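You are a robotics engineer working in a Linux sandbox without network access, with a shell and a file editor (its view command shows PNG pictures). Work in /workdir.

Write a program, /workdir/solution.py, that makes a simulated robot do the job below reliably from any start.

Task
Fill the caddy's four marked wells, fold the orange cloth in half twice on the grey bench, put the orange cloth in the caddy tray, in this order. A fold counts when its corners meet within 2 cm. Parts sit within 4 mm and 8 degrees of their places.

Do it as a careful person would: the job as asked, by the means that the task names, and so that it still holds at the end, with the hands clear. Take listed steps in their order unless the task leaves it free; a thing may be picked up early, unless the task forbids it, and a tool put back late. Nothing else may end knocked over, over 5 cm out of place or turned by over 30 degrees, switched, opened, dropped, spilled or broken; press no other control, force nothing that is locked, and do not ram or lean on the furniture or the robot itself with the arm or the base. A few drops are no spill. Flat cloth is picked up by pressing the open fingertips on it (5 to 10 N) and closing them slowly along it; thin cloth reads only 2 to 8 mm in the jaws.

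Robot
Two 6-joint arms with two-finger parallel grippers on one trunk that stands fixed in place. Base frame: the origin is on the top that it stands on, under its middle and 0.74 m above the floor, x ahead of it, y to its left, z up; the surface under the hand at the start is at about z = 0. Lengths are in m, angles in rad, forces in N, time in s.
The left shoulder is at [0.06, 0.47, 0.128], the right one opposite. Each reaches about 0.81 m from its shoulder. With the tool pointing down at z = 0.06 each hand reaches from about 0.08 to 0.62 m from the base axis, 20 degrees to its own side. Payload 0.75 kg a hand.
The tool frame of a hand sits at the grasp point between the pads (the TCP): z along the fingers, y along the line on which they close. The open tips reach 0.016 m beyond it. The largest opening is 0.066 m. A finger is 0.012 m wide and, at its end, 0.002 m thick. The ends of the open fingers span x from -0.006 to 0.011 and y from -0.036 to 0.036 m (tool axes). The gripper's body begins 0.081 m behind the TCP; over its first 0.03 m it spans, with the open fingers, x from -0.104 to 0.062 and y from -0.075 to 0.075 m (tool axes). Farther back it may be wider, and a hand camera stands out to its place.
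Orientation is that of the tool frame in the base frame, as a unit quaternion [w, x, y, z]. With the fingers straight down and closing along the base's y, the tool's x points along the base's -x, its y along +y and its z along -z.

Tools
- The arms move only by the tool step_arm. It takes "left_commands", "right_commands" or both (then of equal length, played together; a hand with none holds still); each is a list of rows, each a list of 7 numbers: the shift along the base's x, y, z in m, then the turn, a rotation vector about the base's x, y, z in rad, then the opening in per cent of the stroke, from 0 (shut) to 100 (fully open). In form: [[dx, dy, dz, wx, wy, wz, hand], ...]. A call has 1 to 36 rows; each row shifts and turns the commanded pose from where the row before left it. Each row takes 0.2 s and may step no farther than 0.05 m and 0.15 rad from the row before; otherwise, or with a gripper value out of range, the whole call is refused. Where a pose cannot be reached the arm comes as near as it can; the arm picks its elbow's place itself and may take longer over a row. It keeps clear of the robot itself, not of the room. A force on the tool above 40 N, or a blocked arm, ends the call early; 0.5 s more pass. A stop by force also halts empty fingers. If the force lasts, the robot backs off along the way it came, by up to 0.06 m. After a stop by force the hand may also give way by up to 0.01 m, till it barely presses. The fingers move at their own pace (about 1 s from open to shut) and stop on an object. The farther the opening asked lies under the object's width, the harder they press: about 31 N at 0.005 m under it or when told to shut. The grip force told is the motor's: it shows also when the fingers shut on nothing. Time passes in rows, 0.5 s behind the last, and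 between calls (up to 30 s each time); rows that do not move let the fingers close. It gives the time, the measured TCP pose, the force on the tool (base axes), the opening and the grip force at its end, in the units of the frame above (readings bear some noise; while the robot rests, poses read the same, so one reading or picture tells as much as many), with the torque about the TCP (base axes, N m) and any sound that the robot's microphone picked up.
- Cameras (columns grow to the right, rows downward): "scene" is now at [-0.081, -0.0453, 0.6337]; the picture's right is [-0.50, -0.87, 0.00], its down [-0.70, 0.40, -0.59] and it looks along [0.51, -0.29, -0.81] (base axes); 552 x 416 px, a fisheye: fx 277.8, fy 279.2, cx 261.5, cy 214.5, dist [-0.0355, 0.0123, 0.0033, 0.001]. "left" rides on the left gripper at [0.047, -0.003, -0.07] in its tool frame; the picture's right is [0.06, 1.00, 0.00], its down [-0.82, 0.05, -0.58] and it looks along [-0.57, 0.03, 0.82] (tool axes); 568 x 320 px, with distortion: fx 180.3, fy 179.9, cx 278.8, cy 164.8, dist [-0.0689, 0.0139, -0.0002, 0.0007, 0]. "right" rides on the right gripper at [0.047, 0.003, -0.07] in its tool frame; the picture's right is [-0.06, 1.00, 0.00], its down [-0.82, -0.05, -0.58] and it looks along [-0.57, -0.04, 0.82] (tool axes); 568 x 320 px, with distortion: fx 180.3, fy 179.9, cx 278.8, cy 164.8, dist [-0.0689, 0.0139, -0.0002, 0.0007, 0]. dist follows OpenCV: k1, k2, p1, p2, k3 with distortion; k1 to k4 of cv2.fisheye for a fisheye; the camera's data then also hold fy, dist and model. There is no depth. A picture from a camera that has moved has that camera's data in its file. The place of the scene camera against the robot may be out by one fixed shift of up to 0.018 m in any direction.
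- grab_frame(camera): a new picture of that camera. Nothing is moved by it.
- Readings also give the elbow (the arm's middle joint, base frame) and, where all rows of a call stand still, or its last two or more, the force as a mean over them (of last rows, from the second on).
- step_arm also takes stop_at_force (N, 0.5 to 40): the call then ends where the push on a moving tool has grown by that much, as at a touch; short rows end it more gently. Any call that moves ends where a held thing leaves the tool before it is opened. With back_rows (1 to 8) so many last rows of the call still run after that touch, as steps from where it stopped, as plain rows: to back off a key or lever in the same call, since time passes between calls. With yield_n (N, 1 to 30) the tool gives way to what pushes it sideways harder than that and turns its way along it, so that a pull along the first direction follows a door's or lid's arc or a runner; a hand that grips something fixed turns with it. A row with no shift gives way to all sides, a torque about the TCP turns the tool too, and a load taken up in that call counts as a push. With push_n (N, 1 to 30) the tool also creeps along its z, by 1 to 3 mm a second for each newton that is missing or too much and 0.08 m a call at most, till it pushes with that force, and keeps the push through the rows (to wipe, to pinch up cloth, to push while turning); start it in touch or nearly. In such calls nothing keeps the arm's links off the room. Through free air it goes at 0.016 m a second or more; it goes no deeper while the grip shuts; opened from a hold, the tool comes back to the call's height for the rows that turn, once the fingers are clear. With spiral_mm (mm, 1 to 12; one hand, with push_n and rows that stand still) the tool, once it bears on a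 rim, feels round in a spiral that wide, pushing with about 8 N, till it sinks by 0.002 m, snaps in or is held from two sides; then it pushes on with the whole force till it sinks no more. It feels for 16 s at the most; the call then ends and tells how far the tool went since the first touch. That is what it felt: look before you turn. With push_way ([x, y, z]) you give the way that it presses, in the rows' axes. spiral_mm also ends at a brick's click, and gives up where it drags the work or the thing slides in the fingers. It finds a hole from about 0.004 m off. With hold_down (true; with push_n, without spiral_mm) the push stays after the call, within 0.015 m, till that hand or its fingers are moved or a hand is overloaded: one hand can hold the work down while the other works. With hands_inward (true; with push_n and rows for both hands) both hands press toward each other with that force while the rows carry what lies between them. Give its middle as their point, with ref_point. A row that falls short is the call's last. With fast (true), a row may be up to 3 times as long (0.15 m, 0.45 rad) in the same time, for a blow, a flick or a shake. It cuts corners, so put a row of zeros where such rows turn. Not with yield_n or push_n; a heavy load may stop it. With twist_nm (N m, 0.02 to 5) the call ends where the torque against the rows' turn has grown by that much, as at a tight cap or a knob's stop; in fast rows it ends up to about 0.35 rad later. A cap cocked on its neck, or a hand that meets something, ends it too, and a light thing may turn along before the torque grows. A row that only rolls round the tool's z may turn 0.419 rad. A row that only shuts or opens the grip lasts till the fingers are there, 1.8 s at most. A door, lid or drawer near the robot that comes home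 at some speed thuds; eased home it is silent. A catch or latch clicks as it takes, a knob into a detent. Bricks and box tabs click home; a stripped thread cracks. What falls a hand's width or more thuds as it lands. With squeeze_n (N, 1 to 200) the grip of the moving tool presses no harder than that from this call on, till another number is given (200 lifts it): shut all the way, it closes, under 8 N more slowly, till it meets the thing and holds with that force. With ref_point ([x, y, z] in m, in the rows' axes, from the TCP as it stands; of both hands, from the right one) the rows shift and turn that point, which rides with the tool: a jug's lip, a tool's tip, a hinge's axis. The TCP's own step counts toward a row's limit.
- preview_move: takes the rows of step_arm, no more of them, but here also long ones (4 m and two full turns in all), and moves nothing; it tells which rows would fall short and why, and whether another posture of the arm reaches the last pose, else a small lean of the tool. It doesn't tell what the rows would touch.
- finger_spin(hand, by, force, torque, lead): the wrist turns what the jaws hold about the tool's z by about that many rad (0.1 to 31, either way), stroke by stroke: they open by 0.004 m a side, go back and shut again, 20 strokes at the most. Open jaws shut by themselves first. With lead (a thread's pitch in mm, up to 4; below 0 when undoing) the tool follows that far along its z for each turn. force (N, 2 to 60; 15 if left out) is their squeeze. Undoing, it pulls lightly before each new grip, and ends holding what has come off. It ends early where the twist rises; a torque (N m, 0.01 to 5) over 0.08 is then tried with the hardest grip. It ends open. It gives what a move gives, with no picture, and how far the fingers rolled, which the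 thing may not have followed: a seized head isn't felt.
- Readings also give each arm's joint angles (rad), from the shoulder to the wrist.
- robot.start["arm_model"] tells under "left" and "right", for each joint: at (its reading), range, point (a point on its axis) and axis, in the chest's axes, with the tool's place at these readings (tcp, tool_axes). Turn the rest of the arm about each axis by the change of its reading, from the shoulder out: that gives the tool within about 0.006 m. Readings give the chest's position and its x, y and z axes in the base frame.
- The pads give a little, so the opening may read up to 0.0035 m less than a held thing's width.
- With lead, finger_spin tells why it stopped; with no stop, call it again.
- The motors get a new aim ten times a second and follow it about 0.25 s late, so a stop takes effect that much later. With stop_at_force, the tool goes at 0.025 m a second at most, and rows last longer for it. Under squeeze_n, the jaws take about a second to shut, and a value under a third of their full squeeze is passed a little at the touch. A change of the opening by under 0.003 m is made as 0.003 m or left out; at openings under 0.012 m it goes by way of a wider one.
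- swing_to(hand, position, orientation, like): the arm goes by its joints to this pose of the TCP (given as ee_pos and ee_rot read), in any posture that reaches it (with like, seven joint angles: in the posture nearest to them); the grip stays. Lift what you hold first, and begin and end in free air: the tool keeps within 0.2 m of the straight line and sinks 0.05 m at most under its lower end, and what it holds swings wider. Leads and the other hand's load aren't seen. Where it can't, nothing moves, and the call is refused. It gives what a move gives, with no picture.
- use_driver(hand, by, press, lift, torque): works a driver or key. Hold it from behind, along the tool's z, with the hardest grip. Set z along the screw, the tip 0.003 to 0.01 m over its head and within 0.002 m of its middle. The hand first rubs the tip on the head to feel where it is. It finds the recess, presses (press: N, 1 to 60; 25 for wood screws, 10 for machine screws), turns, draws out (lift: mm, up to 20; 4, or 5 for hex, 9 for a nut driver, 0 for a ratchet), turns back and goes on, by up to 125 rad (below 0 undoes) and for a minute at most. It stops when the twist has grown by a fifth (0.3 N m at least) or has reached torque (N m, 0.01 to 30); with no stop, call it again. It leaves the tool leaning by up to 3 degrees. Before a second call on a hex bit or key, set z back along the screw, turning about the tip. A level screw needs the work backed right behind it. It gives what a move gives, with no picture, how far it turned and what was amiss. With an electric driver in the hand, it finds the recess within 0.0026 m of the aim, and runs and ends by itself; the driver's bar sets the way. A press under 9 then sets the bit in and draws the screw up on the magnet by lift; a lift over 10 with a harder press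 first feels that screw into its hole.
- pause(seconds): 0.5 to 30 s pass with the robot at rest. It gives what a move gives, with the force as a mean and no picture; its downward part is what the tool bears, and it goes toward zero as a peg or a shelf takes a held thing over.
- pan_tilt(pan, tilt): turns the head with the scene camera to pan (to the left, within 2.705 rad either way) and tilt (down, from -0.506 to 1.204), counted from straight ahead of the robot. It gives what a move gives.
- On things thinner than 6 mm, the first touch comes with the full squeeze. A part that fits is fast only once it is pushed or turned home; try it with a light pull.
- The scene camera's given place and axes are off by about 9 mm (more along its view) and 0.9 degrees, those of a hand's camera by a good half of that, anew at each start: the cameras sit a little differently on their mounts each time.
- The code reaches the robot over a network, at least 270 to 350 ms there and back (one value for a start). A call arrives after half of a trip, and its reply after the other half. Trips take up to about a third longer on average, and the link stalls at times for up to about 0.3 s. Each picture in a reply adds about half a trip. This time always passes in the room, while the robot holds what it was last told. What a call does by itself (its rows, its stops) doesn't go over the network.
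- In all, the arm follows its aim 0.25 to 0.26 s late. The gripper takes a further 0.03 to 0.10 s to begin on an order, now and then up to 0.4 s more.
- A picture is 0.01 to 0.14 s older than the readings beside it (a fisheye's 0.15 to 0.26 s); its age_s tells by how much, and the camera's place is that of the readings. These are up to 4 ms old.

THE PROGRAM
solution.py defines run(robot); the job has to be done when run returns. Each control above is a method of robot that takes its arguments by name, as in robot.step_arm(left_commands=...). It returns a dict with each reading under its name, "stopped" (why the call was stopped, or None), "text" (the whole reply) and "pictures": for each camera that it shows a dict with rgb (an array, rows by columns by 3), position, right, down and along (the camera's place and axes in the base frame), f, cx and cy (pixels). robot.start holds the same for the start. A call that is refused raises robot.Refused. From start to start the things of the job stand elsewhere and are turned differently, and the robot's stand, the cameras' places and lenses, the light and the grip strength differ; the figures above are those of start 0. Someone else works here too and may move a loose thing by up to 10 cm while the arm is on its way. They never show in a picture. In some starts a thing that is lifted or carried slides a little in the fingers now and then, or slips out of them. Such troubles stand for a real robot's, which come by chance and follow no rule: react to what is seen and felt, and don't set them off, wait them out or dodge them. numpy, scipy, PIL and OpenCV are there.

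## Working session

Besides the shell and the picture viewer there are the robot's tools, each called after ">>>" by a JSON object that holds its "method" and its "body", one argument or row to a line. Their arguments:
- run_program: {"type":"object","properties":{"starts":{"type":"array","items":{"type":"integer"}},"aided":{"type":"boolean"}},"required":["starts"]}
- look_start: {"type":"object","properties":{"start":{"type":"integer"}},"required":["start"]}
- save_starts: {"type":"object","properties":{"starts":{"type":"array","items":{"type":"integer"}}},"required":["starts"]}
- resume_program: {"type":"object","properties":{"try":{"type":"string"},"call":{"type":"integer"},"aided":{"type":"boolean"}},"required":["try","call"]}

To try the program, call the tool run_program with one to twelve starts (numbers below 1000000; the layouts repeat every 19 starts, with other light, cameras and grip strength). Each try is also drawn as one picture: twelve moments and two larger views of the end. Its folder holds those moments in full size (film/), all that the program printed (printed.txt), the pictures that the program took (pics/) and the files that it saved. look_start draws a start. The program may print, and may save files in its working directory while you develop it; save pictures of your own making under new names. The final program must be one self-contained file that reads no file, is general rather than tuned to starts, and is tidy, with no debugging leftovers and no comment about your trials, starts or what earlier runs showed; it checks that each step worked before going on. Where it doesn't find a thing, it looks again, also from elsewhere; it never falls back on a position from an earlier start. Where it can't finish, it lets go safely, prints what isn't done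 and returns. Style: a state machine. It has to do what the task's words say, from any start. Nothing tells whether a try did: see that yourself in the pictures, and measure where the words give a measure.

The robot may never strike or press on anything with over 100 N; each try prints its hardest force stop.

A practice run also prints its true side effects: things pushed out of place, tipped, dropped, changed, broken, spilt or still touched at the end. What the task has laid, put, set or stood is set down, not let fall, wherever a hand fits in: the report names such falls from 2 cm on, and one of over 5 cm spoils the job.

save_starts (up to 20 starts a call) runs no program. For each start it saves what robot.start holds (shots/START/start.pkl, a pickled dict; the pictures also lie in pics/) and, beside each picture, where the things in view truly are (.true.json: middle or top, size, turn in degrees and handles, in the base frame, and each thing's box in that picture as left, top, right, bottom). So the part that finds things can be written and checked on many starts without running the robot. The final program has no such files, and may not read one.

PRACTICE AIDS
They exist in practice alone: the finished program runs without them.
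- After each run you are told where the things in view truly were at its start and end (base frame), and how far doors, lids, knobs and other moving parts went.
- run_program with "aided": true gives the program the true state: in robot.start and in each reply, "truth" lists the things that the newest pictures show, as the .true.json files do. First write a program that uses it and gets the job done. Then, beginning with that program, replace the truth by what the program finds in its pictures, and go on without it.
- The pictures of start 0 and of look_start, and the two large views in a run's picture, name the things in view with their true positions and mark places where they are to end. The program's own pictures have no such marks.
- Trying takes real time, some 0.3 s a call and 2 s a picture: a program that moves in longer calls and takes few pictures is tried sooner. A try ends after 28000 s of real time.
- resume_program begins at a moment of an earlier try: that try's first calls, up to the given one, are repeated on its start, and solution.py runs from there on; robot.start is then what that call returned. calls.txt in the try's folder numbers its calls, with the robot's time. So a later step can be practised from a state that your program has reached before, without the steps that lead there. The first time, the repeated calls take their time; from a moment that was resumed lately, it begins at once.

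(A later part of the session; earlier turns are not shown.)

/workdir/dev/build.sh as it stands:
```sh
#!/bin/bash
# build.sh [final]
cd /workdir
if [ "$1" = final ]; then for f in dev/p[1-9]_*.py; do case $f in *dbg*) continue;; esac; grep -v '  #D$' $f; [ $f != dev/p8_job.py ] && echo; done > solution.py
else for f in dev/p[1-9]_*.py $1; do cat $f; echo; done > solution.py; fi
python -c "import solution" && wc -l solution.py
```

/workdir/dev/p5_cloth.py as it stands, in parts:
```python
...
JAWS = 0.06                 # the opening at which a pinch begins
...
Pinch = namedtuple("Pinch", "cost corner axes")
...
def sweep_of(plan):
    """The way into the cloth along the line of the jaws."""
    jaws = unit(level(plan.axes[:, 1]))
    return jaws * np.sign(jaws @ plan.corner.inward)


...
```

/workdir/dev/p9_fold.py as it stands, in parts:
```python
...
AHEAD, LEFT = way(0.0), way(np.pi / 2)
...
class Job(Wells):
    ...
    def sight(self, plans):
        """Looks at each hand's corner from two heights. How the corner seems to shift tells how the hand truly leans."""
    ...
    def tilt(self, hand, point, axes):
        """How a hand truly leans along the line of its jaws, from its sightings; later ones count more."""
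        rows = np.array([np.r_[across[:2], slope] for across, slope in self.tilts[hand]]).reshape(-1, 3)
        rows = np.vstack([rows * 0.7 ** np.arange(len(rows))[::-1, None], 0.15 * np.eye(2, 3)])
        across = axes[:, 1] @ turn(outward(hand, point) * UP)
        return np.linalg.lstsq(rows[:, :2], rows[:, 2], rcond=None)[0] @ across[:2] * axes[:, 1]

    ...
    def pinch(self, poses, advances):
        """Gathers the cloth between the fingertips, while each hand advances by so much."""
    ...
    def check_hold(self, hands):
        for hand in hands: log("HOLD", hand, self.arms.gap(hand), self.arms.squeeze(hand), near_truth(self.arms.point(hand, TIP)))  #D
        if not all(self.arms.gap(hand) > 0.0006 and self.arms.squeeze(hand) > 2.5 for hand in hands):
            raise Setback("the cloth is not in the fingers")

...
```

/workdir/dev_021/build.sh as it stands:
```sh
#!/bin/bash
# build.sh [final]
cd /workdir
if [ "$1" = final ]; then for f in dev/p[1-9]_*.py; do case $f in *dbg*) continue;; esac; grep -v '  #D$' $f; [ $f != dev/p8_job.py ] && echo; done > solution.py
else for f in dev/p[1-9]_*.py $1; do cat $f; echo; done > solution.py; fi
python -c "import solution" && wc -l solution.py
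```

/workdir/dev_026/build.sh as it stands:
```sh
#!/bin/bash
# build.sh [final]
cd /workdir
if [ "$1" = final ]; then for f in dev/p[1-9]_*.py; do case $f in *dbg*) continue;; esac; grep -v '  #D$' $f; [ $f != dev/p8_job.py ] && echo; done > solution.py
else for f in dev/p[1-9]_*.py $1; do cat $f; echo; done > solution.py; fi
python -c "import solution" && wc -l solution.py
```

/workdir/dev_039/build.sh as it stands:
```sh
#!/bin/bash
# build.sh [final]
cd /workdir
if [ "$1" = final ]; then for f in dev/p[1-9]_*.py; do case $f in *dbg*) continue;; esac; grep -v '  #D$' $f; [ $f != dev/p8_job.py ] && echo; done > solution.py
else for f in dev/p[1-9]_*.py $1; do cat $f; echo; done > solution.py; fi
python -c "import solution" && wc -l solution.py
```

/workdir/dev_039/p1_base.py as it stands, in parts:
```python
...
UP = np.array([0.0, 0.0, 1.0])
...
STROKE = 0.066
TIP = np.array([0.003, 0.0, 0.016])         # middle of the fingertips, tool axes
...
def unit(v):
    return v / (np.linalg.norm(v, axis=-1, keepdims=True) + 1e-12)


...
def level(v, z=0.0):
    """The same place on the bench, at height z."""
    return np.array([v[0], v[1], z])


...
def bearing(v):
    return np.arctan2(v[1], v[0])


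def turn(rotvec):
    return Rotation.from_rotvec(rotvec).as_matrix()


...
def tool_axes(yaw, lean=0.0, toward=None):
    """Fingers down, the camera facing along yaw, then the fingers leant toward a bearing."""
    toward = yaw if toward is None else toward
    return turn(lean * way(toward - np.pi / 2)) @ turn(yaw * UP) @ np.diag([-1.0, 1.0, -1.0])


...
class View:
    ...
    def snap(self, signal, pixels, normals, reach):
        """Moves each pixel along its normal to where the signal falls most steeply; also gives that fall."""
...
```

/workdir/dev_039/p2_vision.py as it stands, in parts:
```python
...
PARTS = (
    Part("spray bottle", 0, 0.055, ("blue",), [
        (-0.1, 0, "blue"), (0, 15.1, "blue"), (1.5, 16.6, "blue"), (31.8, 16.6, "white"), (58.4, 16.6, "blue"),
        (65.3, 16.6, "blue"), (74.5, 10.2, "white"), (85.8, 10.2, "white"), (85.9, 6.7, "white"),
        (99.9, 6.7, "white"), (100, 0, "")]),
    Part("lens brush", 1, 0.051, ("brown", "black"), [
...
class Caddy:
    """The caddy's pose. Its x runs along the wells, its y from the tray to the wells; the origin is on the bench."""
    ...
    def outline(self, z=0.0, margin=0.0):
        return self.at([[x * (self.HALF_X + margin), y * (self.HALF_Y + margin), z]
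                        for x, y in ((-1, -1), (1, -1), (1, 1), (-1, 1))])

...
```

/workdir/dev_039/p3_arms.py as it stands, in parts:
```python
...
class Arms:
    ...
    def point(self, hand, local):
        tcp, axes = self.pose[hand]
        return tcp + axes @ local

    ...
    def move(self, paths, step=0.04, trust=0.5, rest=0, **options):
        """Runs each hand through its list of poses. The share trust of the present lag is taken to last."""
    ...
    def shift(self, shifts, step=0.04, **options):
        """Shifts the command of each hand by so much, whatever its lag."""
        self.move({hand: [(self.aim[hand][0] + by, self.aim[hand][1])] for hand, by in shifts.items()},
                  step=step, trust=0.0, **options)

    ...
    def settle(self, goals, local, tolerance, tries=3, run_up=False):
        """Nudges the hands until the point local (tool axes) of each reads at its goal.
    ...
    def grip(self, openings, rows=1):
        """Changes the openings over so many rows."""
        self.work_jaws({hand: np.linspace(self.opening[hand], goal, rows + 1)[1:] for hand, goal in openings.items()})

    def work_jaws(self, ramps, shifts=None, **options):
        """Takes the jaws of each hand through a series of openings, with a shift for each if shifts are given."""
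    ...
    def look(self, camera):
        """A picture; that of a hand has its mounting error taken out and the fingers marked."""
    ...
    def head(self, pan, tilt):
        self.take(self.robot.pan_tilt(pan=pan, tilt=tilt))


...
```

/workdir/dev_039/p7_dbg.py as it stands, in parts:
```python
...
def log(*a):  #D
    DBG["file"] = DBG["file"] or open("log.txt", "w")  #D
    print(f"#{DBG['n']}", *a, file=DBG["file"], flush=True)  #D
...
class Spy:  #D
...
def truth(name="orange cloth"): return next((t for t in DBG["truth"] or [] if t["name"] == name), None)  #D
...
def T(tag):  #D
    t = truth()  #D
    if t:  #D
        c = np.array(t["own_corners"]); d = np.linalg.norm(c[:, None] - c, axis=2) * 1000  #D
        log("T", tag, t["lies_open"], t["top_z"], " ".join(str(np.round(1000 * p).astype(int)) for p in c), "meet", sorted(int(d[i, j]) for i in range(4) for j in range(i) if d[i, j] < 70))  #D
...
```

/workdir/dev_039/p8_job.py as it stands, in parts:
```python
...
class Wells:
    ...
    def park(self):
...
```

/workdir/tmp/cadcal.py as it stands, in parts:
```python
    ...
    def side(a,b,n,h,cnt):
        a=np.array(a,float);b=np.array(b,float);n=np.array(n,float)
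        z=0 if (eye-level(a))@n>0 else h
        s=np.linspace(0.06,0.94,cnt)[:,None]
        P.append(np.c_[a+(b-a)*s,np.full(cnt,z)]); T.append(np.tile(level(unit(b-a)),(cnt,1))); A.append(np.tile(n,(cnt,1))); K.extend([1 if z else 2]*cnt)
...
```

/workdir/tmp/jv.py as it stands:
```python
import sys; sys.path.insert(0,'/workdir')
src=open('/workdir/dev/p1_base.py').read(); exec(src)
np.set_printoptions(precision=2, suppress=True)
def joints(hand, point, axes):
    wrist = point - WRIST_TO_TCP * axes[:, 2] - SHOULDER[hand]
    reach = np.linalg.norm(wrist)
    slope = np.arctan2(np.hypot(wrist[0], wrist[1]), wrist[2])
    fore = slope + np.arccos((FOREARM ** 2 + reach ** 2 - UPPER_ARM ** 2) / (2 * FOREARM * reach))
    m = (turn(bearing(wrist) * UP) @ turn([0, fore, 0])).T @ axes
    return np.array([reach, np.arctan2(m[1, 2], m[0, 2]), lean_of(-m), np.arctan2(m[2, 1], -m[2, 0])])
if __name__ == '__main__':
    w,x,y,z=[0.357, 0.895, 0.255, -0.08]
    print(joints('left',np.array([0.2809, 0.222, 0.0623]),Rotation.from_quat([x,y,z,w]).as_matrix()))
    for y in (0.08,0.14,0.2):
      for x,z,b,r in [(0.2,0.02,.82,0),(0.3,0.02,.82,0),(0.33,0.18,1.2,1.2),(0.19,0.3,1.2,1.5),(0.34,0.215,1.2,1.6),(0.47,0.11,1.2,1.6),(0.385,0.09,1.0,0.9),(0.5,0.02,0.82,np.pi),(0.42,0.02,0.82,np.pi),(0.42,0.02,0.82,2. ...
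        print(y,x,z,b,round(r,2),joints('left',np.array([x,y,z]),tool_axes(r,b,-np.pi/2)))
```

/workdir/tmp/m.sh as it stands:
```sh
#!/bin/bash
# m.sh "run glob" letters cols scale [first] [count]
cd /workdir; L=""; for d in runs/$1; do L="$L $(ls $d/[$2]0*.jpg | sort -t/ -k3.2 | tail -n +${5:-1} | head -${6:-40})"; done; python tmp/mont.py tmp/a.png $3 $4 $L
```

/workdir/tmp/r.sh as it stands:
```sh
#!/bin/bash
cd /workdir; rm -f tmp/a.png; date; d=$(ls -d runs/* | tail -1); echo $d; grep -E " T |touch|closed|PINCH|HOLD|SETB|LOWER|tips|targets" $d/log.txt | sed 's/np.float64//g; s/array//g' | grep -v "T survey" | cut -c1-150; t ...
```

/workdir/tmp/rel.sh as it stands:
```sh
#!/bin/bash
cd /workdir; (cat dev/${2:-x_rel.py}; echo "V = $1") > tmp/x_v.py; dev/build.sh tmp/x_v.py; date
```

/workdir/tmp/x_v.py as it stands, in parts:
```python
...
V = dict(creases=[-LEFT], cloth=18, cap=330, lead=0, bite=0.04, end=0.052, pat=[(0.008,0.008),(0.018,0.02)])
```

```bash
cd /workdir; cat > dev/x_one2.py <<'E'
FLIP = np.array([(0.15, 0.056), (0.31, 0.088), (0.52, 0.1), (0.76, 0.088), (0.89, 0.06), (0.94, 0.04)])
class X(Job):
    def begin(self):
        self.park(); self.arms.head(0.0, 1.0); self.arms.look("scene")
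        c, t = np.array(truth("teal caddy")["centre"]), np.array(truth("caddy tray")["top"])
        self.caddy = Caddy(level(c), turn((bearing(c - t) - np.pi / 2) * UP)); self.seated = set(PARTS)
        self.creases = [-LEFT]; self.tries["cloth"] = 7; self.tries["setback"] = 9
        return self.survey_cloth

    def watch(self, x, y):
        axes = tool_axes(-np.pi / 2, 0.3)
        return (np.array([x, y + 0.075, 0.035]) - axes @ TIP, axes)

    def lift_strip(self):
        arms = self.arms
        plans = self.sight(self.plans)
        corner, spine = plans["left"].corner.tip, plans["right"].corner.tip
        along = sweep_of(plans["right"]); left = np.cross(UP, along)
        T("before")
        axes = tool_axes(bearing(left), 0.3); axes = turn(np.cross(self.tilt("right", corner, axes), UP)) @ axes
        f = V["from_open"]; at = corner + (spine - corner) * f / np.linalg.norm(spine - corner)
        spot = at + (V["bite"] - JAWS / 2) * along - axes @ TIP
        arms.move({"left": [self.watch(corner[0] + 0.04, corner[1])], "right": [(spot + 0.025 * UP, axes)]}, 0.02, 1.0)
        self.pinch({"right": (spot, axes)}, {"right": JAWS / 2 * along})
        start = level(arms.point("right", TIP)); T("pinched"); snap(arms.look("left"), "w")
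        arms.shift({"right": 0.04 * UP + 0.02 * along}, 0.015); T("peeled"); self.check_hold(["right"]); snap(arms.look("left"), "w")
        c = np.array(truth()["own_corners"]); far = level(c[np.argsort(c[:, 0])[2:]].mean(0))
        goal = far - V["unroll"] * along - (f + V.get("side", 0)) * left
        for part in (FLIP[:3], FLIP[3:]):
            arms.move({"right": [(start + s * (goal - start) + h * UP - axes @ TIP, axes) for s, h in part],
                       "left": [self.watch(*(start + s * (goal - start) + f * left)[:2]) for s, h in part]}, 0.02)
            T("flip"); snap(arms.look("left"), "w")
        arms.move({"right": [(goal + V["height"] * UP - axes @ TIP, axes)]}, 0.01, 1.0)
        arms.settle({"right": goal + V["height"] * UP}, TIP, np.array([0.002, 0.002, 0.003]))
        T("down"); log("  tips", arms.point("right", TIP), goal); snap(arms.look("left"), "w")
        arms.grip({"right": 0.016}); T("opened"); snap(arms.look("left"), "w")
        for k in range(2):
            arms.shift({"right": 0.0225 * along - 0.002 * UP}, 0.01); T("wiped"); log("  tips", arms.point("right", TIP)); snap(arms.look("left"), "w")
        arms.shift({"right": 0.08 * UP}, 0.03); T("FOLD2"); snap(arms.look("left"), "w"); snap(arms.look("right"), "w")
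        return None
def run(robot):
    x = X(Spy(robot)); x.run(x.begin)
E
tmp/rel.sh "dict(cap=100, from_open=0.055, bite=0.035, unroll=0.036, height=0.021)" x_one2.py
```

```text
2037 solution.py
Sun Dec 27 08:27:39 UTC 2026
```

>>> {"method": "resume_program", "body": {
  "try": "031_start7",
  "call": 251,
  "aided": true
}}

```text
start 7: the program ran to its end; ended at 528 s after 39 calls; force stops 0; side effects: none; picture: runs/057_start7/film.png
truly, at the start (base frame, m): teal caddy middle [0.529, -0.148, 0.014], turned 85.0 degrees; small spray bottle middle [0.457, 0.096, 0.05], turned 63.0 degrees; lens brush middle [0.273, -0.11, 0.048], turned 42.0 degrees; swab tube middle [0.235, -0.026, 0.04], turned -132.0 degrees; air duster can middle [0.123, -0.139, 0.05], turned 26.0 degrees; orange cloth middle [0.307, 0.12, 0.019], its own corners [[0.244, 0.206, 0.03], [0.286, 0.12, 0.001], [0.255, 0.084, 0.006], [0.375, 0.183, 0.001]], 26% lying open; grey bench top [0.341, -0.025, 0.0], turned -90.0 degrees; caddy tray top [0.557, -0.151, 0.004], turned 85.0 degrees; white panel meter middle [0.326, -0.36, 0.021], turned -90.0 degrees; black panel meter middle [0.246, -0.36, 0.021], turned -90.0 degrees; grey panel meter middle [0.406, -0.36, 0.021], turned -90.0 degrees; yellow patch lead middle [0.326, 0.434, 0.003]; purple patch lead middle [0.238, 0.434, 0.003]; black pointer knob middle [0.298, -0.438, 0.01], turned -90.0 degrees; red mushroom head middle [0.364, -0.438, 0.013], turned -90.0 degrees; blue pointer knob middle [0.237, -0.438, 0.01], turned -90.0 degrees
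truly, at the end (base frame, m): teal caddy middle [0.528, -0.149, 0.014], turned 84.0 degrees; lens brush middle [0.428, -0.163, 0.052], turned 48.0 degrees; swab tube middle [0.433, -0.117, 0.044], turned -123.0 degrees; air duster can middle [0.437, -0.067, 0.054], turned 7.0 degrees; orange cloth middle [0.475, 0.147, 0.006], its own corners [[0.489, 0.216, 0.013], [0.479, 0.211, 0.009], [0.537, 0.199, 0.004], [0.537, 0.201, 0.006]], 23% lying open; grey bench top [0.341, -0.025, 0.0], turned -90.0 degrees; caddy tray top [0.556, -0.151, 0.004], turned 84.0 degrees; yellow patch lead middle [0.326, 0.434, 0.003]; purple patch lead middle [0.238, 0.434, 0.003]; yellow network plug middle [0.347, 0.569, 0.007], turned 0.0 degrees; yellow network plug middle [0.305, 0.569, 0.007], turned 0.0 degrees; patch chart middle [0.615, 0.61, 0.133], turned -90.0 degrees; purple network plug middle [0.259, 0.569, 0.007], turned 0.0 degrees; purple network plug middle [0.217, 0.569, 0.007], turned 0.0 degrees; red network plug middle [0.347, 0.651, 0.007], turned -180.0 degrees; red network plug middle [0.305, 0.651, 0.007], turned -180.0 degrees
```

```bash
cd /workdir; tmp/r.sh w
```

```text
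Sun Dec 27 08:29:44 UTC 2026
runs/057_start7
#13 T before 0.49 0.018 [252 206   3] [251 205   1] [526 214   6] [520 213  11] meet [2, 7]
#17 touch right [-3.9 -3.5 -1. ]
#18 closed right [ -7.6 -23.8  -0.6] 0.0076
#18 T pinched 0.48 0.032 [262 202  32] [253 203   8] [524 213   6] [518 212  11] meet [7, 25]
#20 T peeled 0.45 0.028 [280 195  25] [279 191   8] [533 214   5] [527 213  10] meet [7, 17]
#20 HOLD right 0.0038 33.1 (1, ([-26,  38,   1]))
#22 T flip 0.3 0.118 [372 199 113] [372 196 105] [535 213   5] [530 212  10] meet [7, 8]
#24 T flip 0.22 0.077 [462 196  73] [464 196  64] [536 213   6] [534 211  11] meet [5, 9]
#29 T down 0.23 0.041 [472 192  37] [475 190  26] [537 199   5] [536 197  12] meet [7, 11, 62, 66, 68]
#29   tips [0.4958 0.1543 0.0148] [0.496  0.1572 0.    ]
#31 T opened 0.23 0.025 [485 211  11] [478 208   8] [537 199   5] [536 200   7] meet [2, 8, 52, 53, 58, 59]
#33 T wiped 0.23 0.025 [489 216  13] [479 211   9] [537 199   4] [537 201   6] meet [2, 11, 50, 51, 58, 59]
#33   tips [0.519  0.1584 0.0369]
#35 T wiped 0.23 0.025 [489 216  13] [479 211   9] [537 199   4] [537 201   6] meet [2, 11, 50, 51, 58, 59]
#35   tips [0.5437 0.1607 0.038 ]
#37 T FOLD2 0.23 0.025 [489 216  13] [479 211   9] [537 199   4] [537 201   6] meet [2, 11, 50, 51, 58, 59]
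```

View /workdir/tmp/a.png

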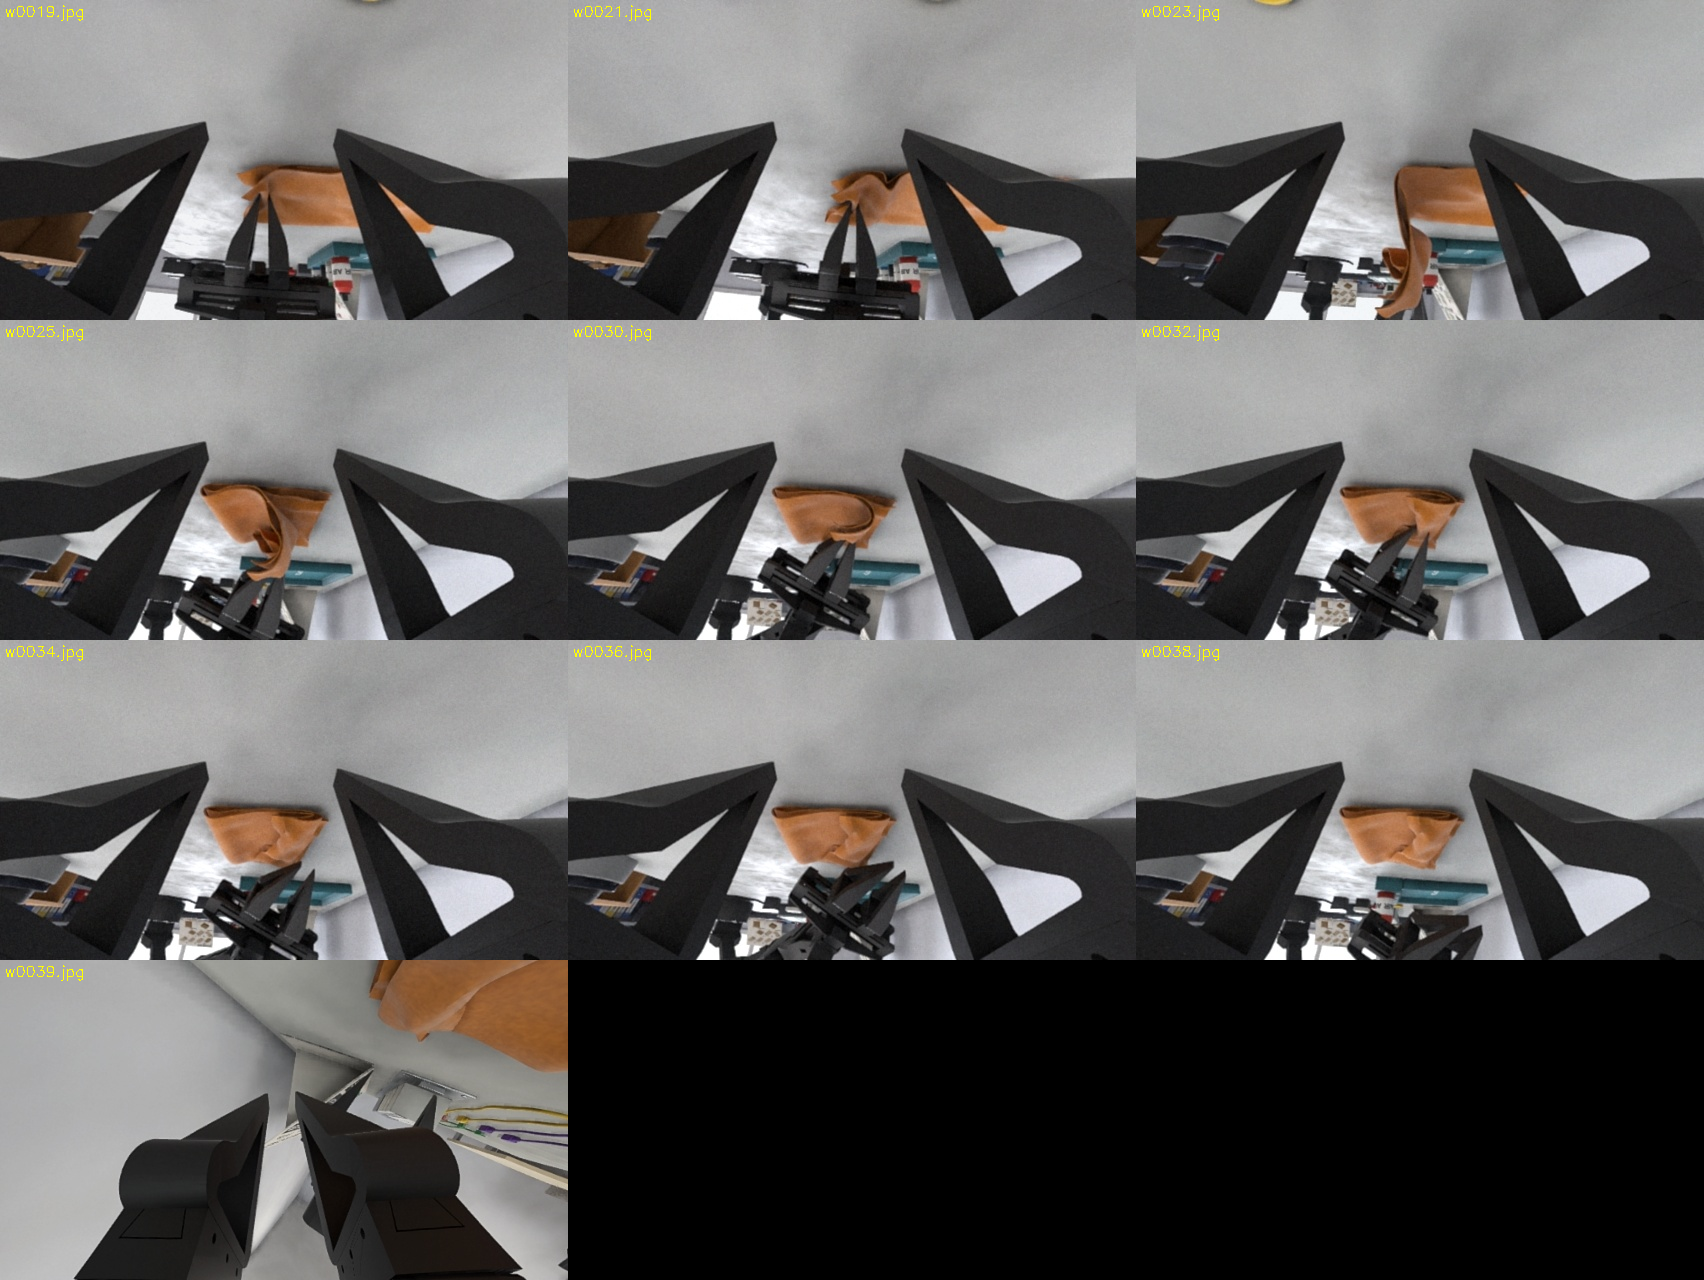

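```bash
cd /workdir; cat > dev/x_one3.py <<'E'
FLIP = np.array([(0.15, 0.056, 0.0), (0.31, 0.088, 0.15), (0.52, 0.1, 0.4), (0.76, 0.085, 0.75), (0.89, 0.055, 1.0), (0.95, 0.035, 1.0)])
class X(Job):
    def begin(self):
        self.park(); self.arms.head(0.0, 1.0); self.arms.look("scene")
        c, t = np.array(truth("teal caddy")["centre"]), np.array(truth("caddy tray")["top"])
        self.caddy = Caddy(level(c), turn((bearing(c - t) - np.pi / 2) * UP)); self.seated = set(PARTS)
        self.creases = [-LEFT]; self.tries["cloth"] = 7; self.tries["setback"] = 9
        return self.survey_cloth

    def pics(self):
        snap(self.arms.look("left"), "w")

    def judge_strip(self):
        arms, hand = self.arms, "left"
        sides = self.outline.sides()
        end = max(sides, key=lambda side: side.out[0])
        along = unit(sides[[side is end for side in sides].index(True) - 2].middle - end.middle)
        corner = max((end.left, end.right), key=lambda c: c.tip[1])
        inside = np.cross(UP, along) * np.sign(np.cross(UP, along) @ corner.inward)
        plan = self.sight({hand: Pinch(0.0, corner, tool_axes(bearing(inside)))})[hand]
        corner, axes, f = plan.corner.tip, plan.axes, V["from_open"]
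        T("before")
        spot = corner + f * inside + (V["bite"] - JAWS / 2) * along - axes @ TIP
        arms.move({hand: [(spot + 0.025 * UP, axes)]}, 0.02, 1.0)
        self.pinch({hand: (spot, axes)}, {hand: JAWS / 2 * along})
        start = level(arms.point(hand, TIP)); T("pinched"); self.pics()
        arms.shift({hand: 0.04 * UP + 0.02 * along}, 0.015); T("peeled"); self.check_hold([hand]); self.pics()
        c = np.array(truth()["own_corners"]); far = level(c[np.argsort(c[:, 0])[:2]].mean(0))
        goal = far - V["unroll"] * along + ((start - corner) @ inside + V.get("side", 0)) * inside
        pose = lambda p, share: (p - (a := turn(share * V["pitch"] * np.cross(UP, along)) @ axes) @ TIP, a)
        for part in (FLIP[:3], FLIP[3:]):
            arms.move({hand: [pose(start + s * (goal - start) + h * UP, k) for s, h, k in part]}, 0.02)
            T("flip"); self.pics()
        arms.move({hand: [pose(goal + V["height"] * UP, 1)]}, 0.01, 1.0)
        arms.settle({hand: goal + V["height"] * UP}, TIP, np.array([0.002, 0.002, 0.003]))
        T("down"); log("  tips", arms.point(hand, TIP), goal); self.pics(); snap(arms.look("scene"), "w")
        up = axes[:, 1]; up = arms.pose[hand][1][:, 1]; up = up * np.sign(up[2])
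        arms.work_jaws({hand: np.linspace(0.01, V["gap"], 2)}, {hand: np.tile(V["gap"] / 4 * up * V.get("keep", 1), (2, 1))}); T("opened"); self.pics()
        for k in range(3):
            arms.shift({hand: 0.022 * along - V.get("sink", 0.002) * UP}, 0.01); T("wiped"); log("  tips", arms.point(hand, TIP)); self.pics()
        arms.shift({hand: 0.08 * UP}, 0.03); T("FOLD2")
        arms.opening[hand] = STROKE
        arms.move({hand: [pose(far + 0.03 * inside * -1 - 0.03 * along + 0.07 * UP, 0)]}, 0.03); self.pics()
        return None
def run(robot):
    x = X(Spy(robot)); x.run(x.begin)
E
python - <<'E'
exec(open('/workdir/tmp/jv.py').read().split("if __name__")[0])
along=np.array([-1,0,0.]); axes=tool_axes(-np.pi/2)
for p,k in (((0.49,0.16,0.016),0),((0.39,0.16,0.11),0.36),((0.29,0.155,0.03),0.9),((0.22,0.155,0.03),0.9)):
    a=turn(k*np.cross(UP,along))@axes; print(a[:,2], joints('left',np.array(p),a))
E
tmp/rel.sh "dict(cap=100, from_open=0.05, bite=0.035, unroll=0.036, height=0.018, pitch=0.85, gap=0.02)" x_one3.py
```

```text
[ 0.  0. -1.] [0.54 0.   1.25 0.95]
[ 0.35  0.   -0.94] [0.44 0.33 0.98 0.54]
[ 0.78  0.   -0.62] [ 0.32  1.29  0.92 -0.76]
[ 0.78  0.   -0.62] [ 0.32  1.15  1.03 -0.83]
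2041 solution.py
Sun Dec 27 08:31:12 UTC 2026
```

>>> {"method": "resume_program", "body": {
  "try": "031_start7",
  "call": 251,
  "aided": true
}}

```text
start 7: the program ran to its end; ended at 524 s after 37 calls; force stops 0; side effects: none; picture: runs/058_start7/film.png
truly, at the start (base frame, m): teal caddy middle [0.529, -0.148, 0.014], turned 85.0 degrees; small spray bottle middle [0.457, 0.096, 0.05], turned 63.0 degrees; lens brush middle [0.273, -0.11, 0.048], turned 42.0 degrees; swab tube middle [0.235, -0.026, 0.04], turned -132.0 degrees; air duster can middle [0.123, -0.139, 0.05], turned 26.0 degrees; orange cloth middle [0.307, 0.12, 0.019], its own corners [[0.244, 0.206, 0.03], [0.286, 0.12, 0.001], [0.255, 0.084, 0.006], [0.375, 0.183, 0.001]], 26% lying open; grey bench top [0.341, -0.025, 0.0], turned -90.0 degrees; caddy tray top [0.557, -0.151, 0.004], turned 85.0 degrees; white panel meter middle [0.326, -0.36, 0.021], turned -90.0 degrees; black panel meter middle [0.246, -0.36, 0.021], turned -90.0 degrees; grey panel meter middle [0.406, -0.36, 0.021], turned -90.0 degrees; yellow patch lead middle [0.326, 0.434, 0.003]; purple patch lead middle [0.238, 0.434, 0.003]; black pointer knob middle [0.298, -0.438, 0.01], turned -90.0 degrees; red mushroom head middle [0.364, -0.438, 0.013], turned -90.0 degrees; blue pointer knob middle [0.237, -0.438, 0.01], turned -90.0 degrees
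truly, at the end (base frame, m): teal caddy middle [0.528, -0.149, 0.014], turned 84.0 degrees; small spray bottle middle [0.423, -0.214, 0.054], turned 43.0 degrees; lens brush middle [0.428, -0.163, 0.052], turned 48.0 degrees; swab tube middle [0.433, -0.117, 0.044], turned -123.0 degrees; air duster can middle [0.437, -0.067, 0.054], turned 7.0 degrees; orange cloth middle [0.352, 0.155, 0.006], its own corners [[0.257, 0.204, 0.002], [0.258, 0.206, 0.001], [0.464, 0.251, 0.001], [0.267, 0.197, 0.004]], 35% lying open; grey bench top [0.341, -0.025, 0.0], turned -90.0 degrees; caddy tray top [0.556, -0.151, 0.004], turned 84.0 degrees; yellow patch lead middle [0.326, 0.434, 0.003]; purple patch lead middle [0.238, 0.434, 0.003]; blue pointer knob middle [0.237, -0.438, 0.01], turned -90.0 degrees; black pointer knob middle [0.298, -0.438, 0.01], turned -90.0 degrees; black panel meter middle [0.246, -0.36, 0.021], turned -90.0 degrees; red mushroom head middle [0.364, -0.438, 0.013], turned -90.0 degrees; white panel meter middle [0.326, -0.36, 0.021], turned -90.0 degrees; grey panel meter middle [0.406, -0.36, 0.021], turned -90.0 degrees
```

```bash
cd /workdir; tmp/r.sh w
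```

```text
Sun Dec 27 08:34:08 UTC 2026
runs/058_start7
#11 T before 0.49 0.018 [252 206   3] [251 205   1] [526 214   6] [520 213  11] meet [2, 7]
#15 touch left [-0.1  1.6 -2.2]
#16 closed left [  1.2 -23.1  -3. ] 0.0019
#16 T pinched 0.49 0.021 [260 206   3] [259 206   1] [531 214   5] [523 198  21] meet [2, 23]
#18 T peeled 0.47 0.041 [259 206   3] [259 205   1] [515 221   6] [500 196  41] meet [2, 45]
#18 HOLD left 0.0019 32.6 (3, ([25, 35, 17]))
#20 T flip 0.39 0.118 [259 206   3] [259 205   1] [516 226   2] [375 199 118] meet [2]
#22 T flip 0.35 0.061 [259 206   3] [259 205   1] [463 251   1] [282 196  47] meet [2, 50, 52]
#24 T down 0.35 0.034 [259 206   3] [258 206   1] [464 251   1] [281 201  19] meet [2, 27, 29]
#24   tips [0.2966 0.1595 0.0179] [0.2967 0.1579 0.    ]
#27 T opened 0.35 0.036 [257 204   2] [259 206   1] [464 251   1] [276 199   5] meet [3, 18, 19]
#29 T wiped 0.35 0.031 [257 204   2] [258 206   1] [464 251   1] [268 196   4] meet [2, 13, 14]
#29   tips [0.2812 0.1585 0.0169]
#31 T wiped 0.35 0.031 [257 204   2] [258 206   1] [464 251   1] [267 197   4] meet [2, 12, 13]
#31   tips [0.2595 0.1574 0.0158]
#33 T wiped 0.35 0.031 [257 204   2] [258 206   1] [464 251   1] [267 197   4] meet [2, 12, 13]
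#33   tips [0.2363 0.156  0.0155]
#35 T FOLD2 0.35 0.031 [257 204   2] [258 206   1] [464 251   1] [267 197   4] meet [2, 12, 13]
```

View /workdir/tmp/a.png

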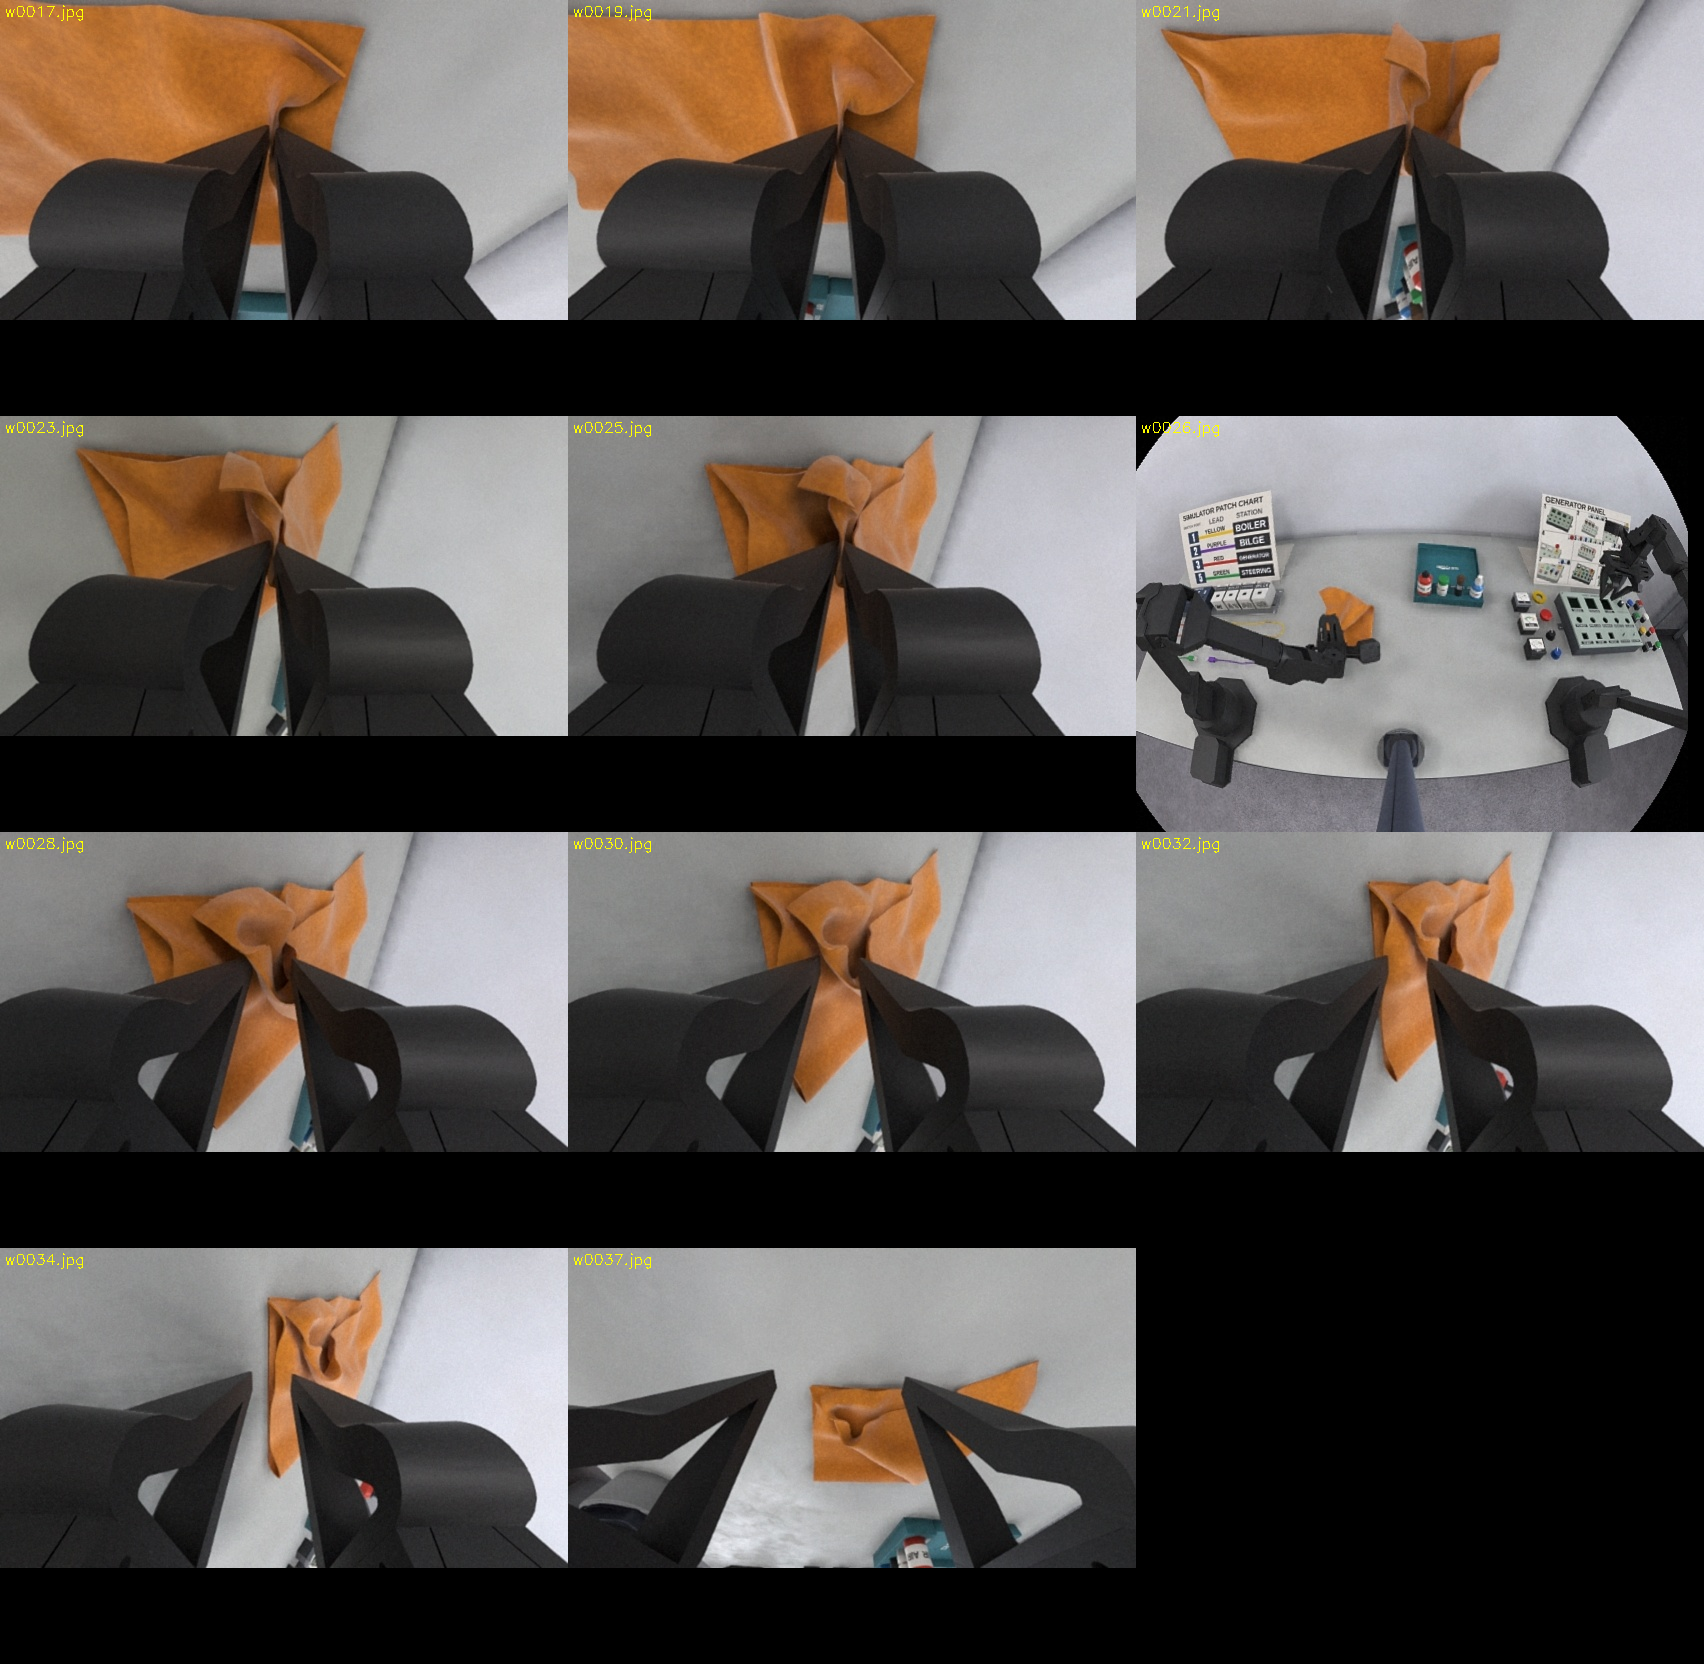

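```bash
cd /workdir; grep -E "corner left" runs/058_start7/log.txt | cut -c1-200; sed -i 's|        T("before")|        T("before"); level_axes = axes; axes = turn(-V["dip"] * np.cross(UP, along)) @ axes; log("  tips dip", axes[2, 1] * np.sign(axes[:, 1] @ along))|' dev/x_one3.py
tmp/rel.sh "dict(cap=100, from_open=0.05, bite=0.035, unroll=0.034, height=0.018, pitch=0.9, gap=0.02, dip=0.06)" x_one3.py
```

```text
#11 corner left 0.89 0.91 [0.5263 0.2107 0.    ] off [-8.  5.  0.] vis 1.9 used 1.9 true (2, array([0, 3, 6]))
2041 solution.py
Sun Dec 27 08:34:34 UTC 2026
```

>>> {"method": "resume_program", "body": {
  "try": "031_start7",
  "call": 251,
  "aided": true
}}

```text
start 7: the program ran to its end; ended at 526 s after 37 calls; force stops 0; side effects: none; picture: runs/059_start7/film.png
truly, at the start (base frame, m): teal caddy middle [0.529, -0.148, 0.014], turned 85.0 degrees; small spray bottle middle [0.457, 0.096, 0.05], turned 63.0 degrees; lens brush middle [0.273, -0.11, 0.048], turned 42.0 degrees; swab tube middle [0.235, -0.026, 0.04], turned -132.0 degrees; air duster can middle [0.123, -0.139, 0.05], turned 26.0 degrees; orange cloth middle [0.307, 0.12, 0.019], its own corners [[0.244, 0.206, 0.03], [0.286, 0.12, 0.001], [0.255, 0.084, 0.006], [0.375, 0.183, 0.001]], 26% lying open; grey bench top [0.341, -0.025, 0.0], turned -90.0 degrees; caddy tray top [0.557, -0.151, 0.004], turned 85.0 degrees; white panel meter middle [0.326, -0.36, 0.021], turned -90.0 degrees; black panel meter middle [0.246, -0.36, 0.021], turned -90.0 degrees; grey panel meter middle [0.406, -0.36, 0.021], turned -90.0 degrees; yellow patch lead middle [0.326, 0.434, 0.003]; purple patch lead middle [0.238, 0.434, 0.003]; black pointer knob middle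 [0.298, -0.438, 0.01], turned -90.0 degrees; red mushroom head middle [0.364, -0.438, 0.013], turned -90.0 degrees; blue pointer knob middle [0.237, -0.438, 0.01], turned -90.0 degrees
truly, at the end (base frame, m): teal caddy middle [0.528, -0.149, 0.014], turned 84.0 degrees; small spray bottle middle [0.423, -0.214, 0.054], turned 43.0 degrees; lens brush middle [0.428, -0.163, 0.052], turned 48.0 degrees; swab tube middle [0.433, -0.117, 0.044], turned -123.0 degrees; air duster can middle [0.437, -0.067, 0.054], turned 7.0 degrees; orange cloth middle [0.32, 0.155, 0.005], its own corners [[0.252, 0.207, 0.002], [0.254, 0.206, 0.001], [0.265, 0.223, 0.014], [0.258, 0.229, 0.003]], 28% lying open; grey bench top [0.341, -0.025, 0.0], turned -90.0 degrees; caddy tray top [0.556, -0.151, 0.004], turned 84.0 degrees; purple patch lead middle [0.238, 0.434, 0.003]; yellow patch lead middle [0.326, 0.434, 0.003]; blue pointer knob middle [0.237, -0.438, 0.01], turned -90.0 degrees; black pointer knob middle [0.298, -0.438, 0.01], turned -90.0 degrees; black panel meter middle [0.246, -0.36, 0.021], turned -90.0 degrees; red mushroom head middle [0.364, -0.438, 0.013], turned -90.0 degrees; white panel meter middle [0.326, -0.36, 0.021], turned -90.0 degrees; grey panel meter middle [0.406, -0.36, 0.021], turned -90.0 degrees
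```

```bash
cd /workdir; tmp/r.sh w
```

```text
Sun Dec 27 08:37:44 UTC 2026
runs/059_start7
#11 T before 0.49 0.018 [252 206   3] [251 205   1] [526 214   6] [520 213  11] meet [2, 7]
#11   tips dip 0.027924087953358614
#15 touch left [-1.6  1.5 -1.5]
#16 closed left [  1.1 -21.6  -1.3] 0.0029
#16 T pinched 0.46 0.045 [258 207   3] [257 207   1] [515 183  26] [498 182  45] meet [2, 25]
#18 T peeled 0.43 0.067 [255 206   3] [254 206   1] [485 192  42] [472 180  67] meet [2, 30]
#18 HOLD left 0.0027 33.1 (2, ([11, 33, 18]))
#20 T flip 0.29 0.128 [255 206   3] [254 206   1] [392 195 116] [362 181 126] meet [2, 34]
#22 T flip 0.25 0.067 [255 206   3] [254 206   1] [299 196  67] [272 190  55] meet [2, 30, 57, 59]
#24 T down 0.26 0.045 [253 206   3] [254 206   1] [288 197  40] [263 194  27] meet [2, 28, 28, 30, 51, 52]
#24   tips [0.2898 0.1597 0.0177] [0.2902 0.1582 0.    ]
#27 T opened 0.26 0.042 [253 206   2] [254 206   1] [283 207  32] [262 208   3] meet [1, 8, 9, 35, 42, 42]
#29 T wiped 0.27 0.036 [253 206   2] [254 206   1] [267 211  18] [257 223   3] meet [1, 17, 17, 21, 21, 21]
#29   tips [0.2751 0.1586 0.0158]
#31 T wiped 0.28 0.024 [252 207   2] [254 206   1] [264 222  15] [257 228   3] meet [2, 15, 21, 22, 23, 23]
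#31   tips [0.2526 0.1575 0.0147]
#33 T wiped 0.28 0.024 [252 207   2] [254 206   1] [265 223  14] [258 229   3] meet [2, 14, 22, 23, 23, 24]
#33   tips [0.2311 0.1559 0.0146]
#35 T FOLD2 0.28 0.024 [252 207   2] [254 206   1] [265 223  14] [258 229   3] meet [2, 14, 22, 23, 23, 24]
```

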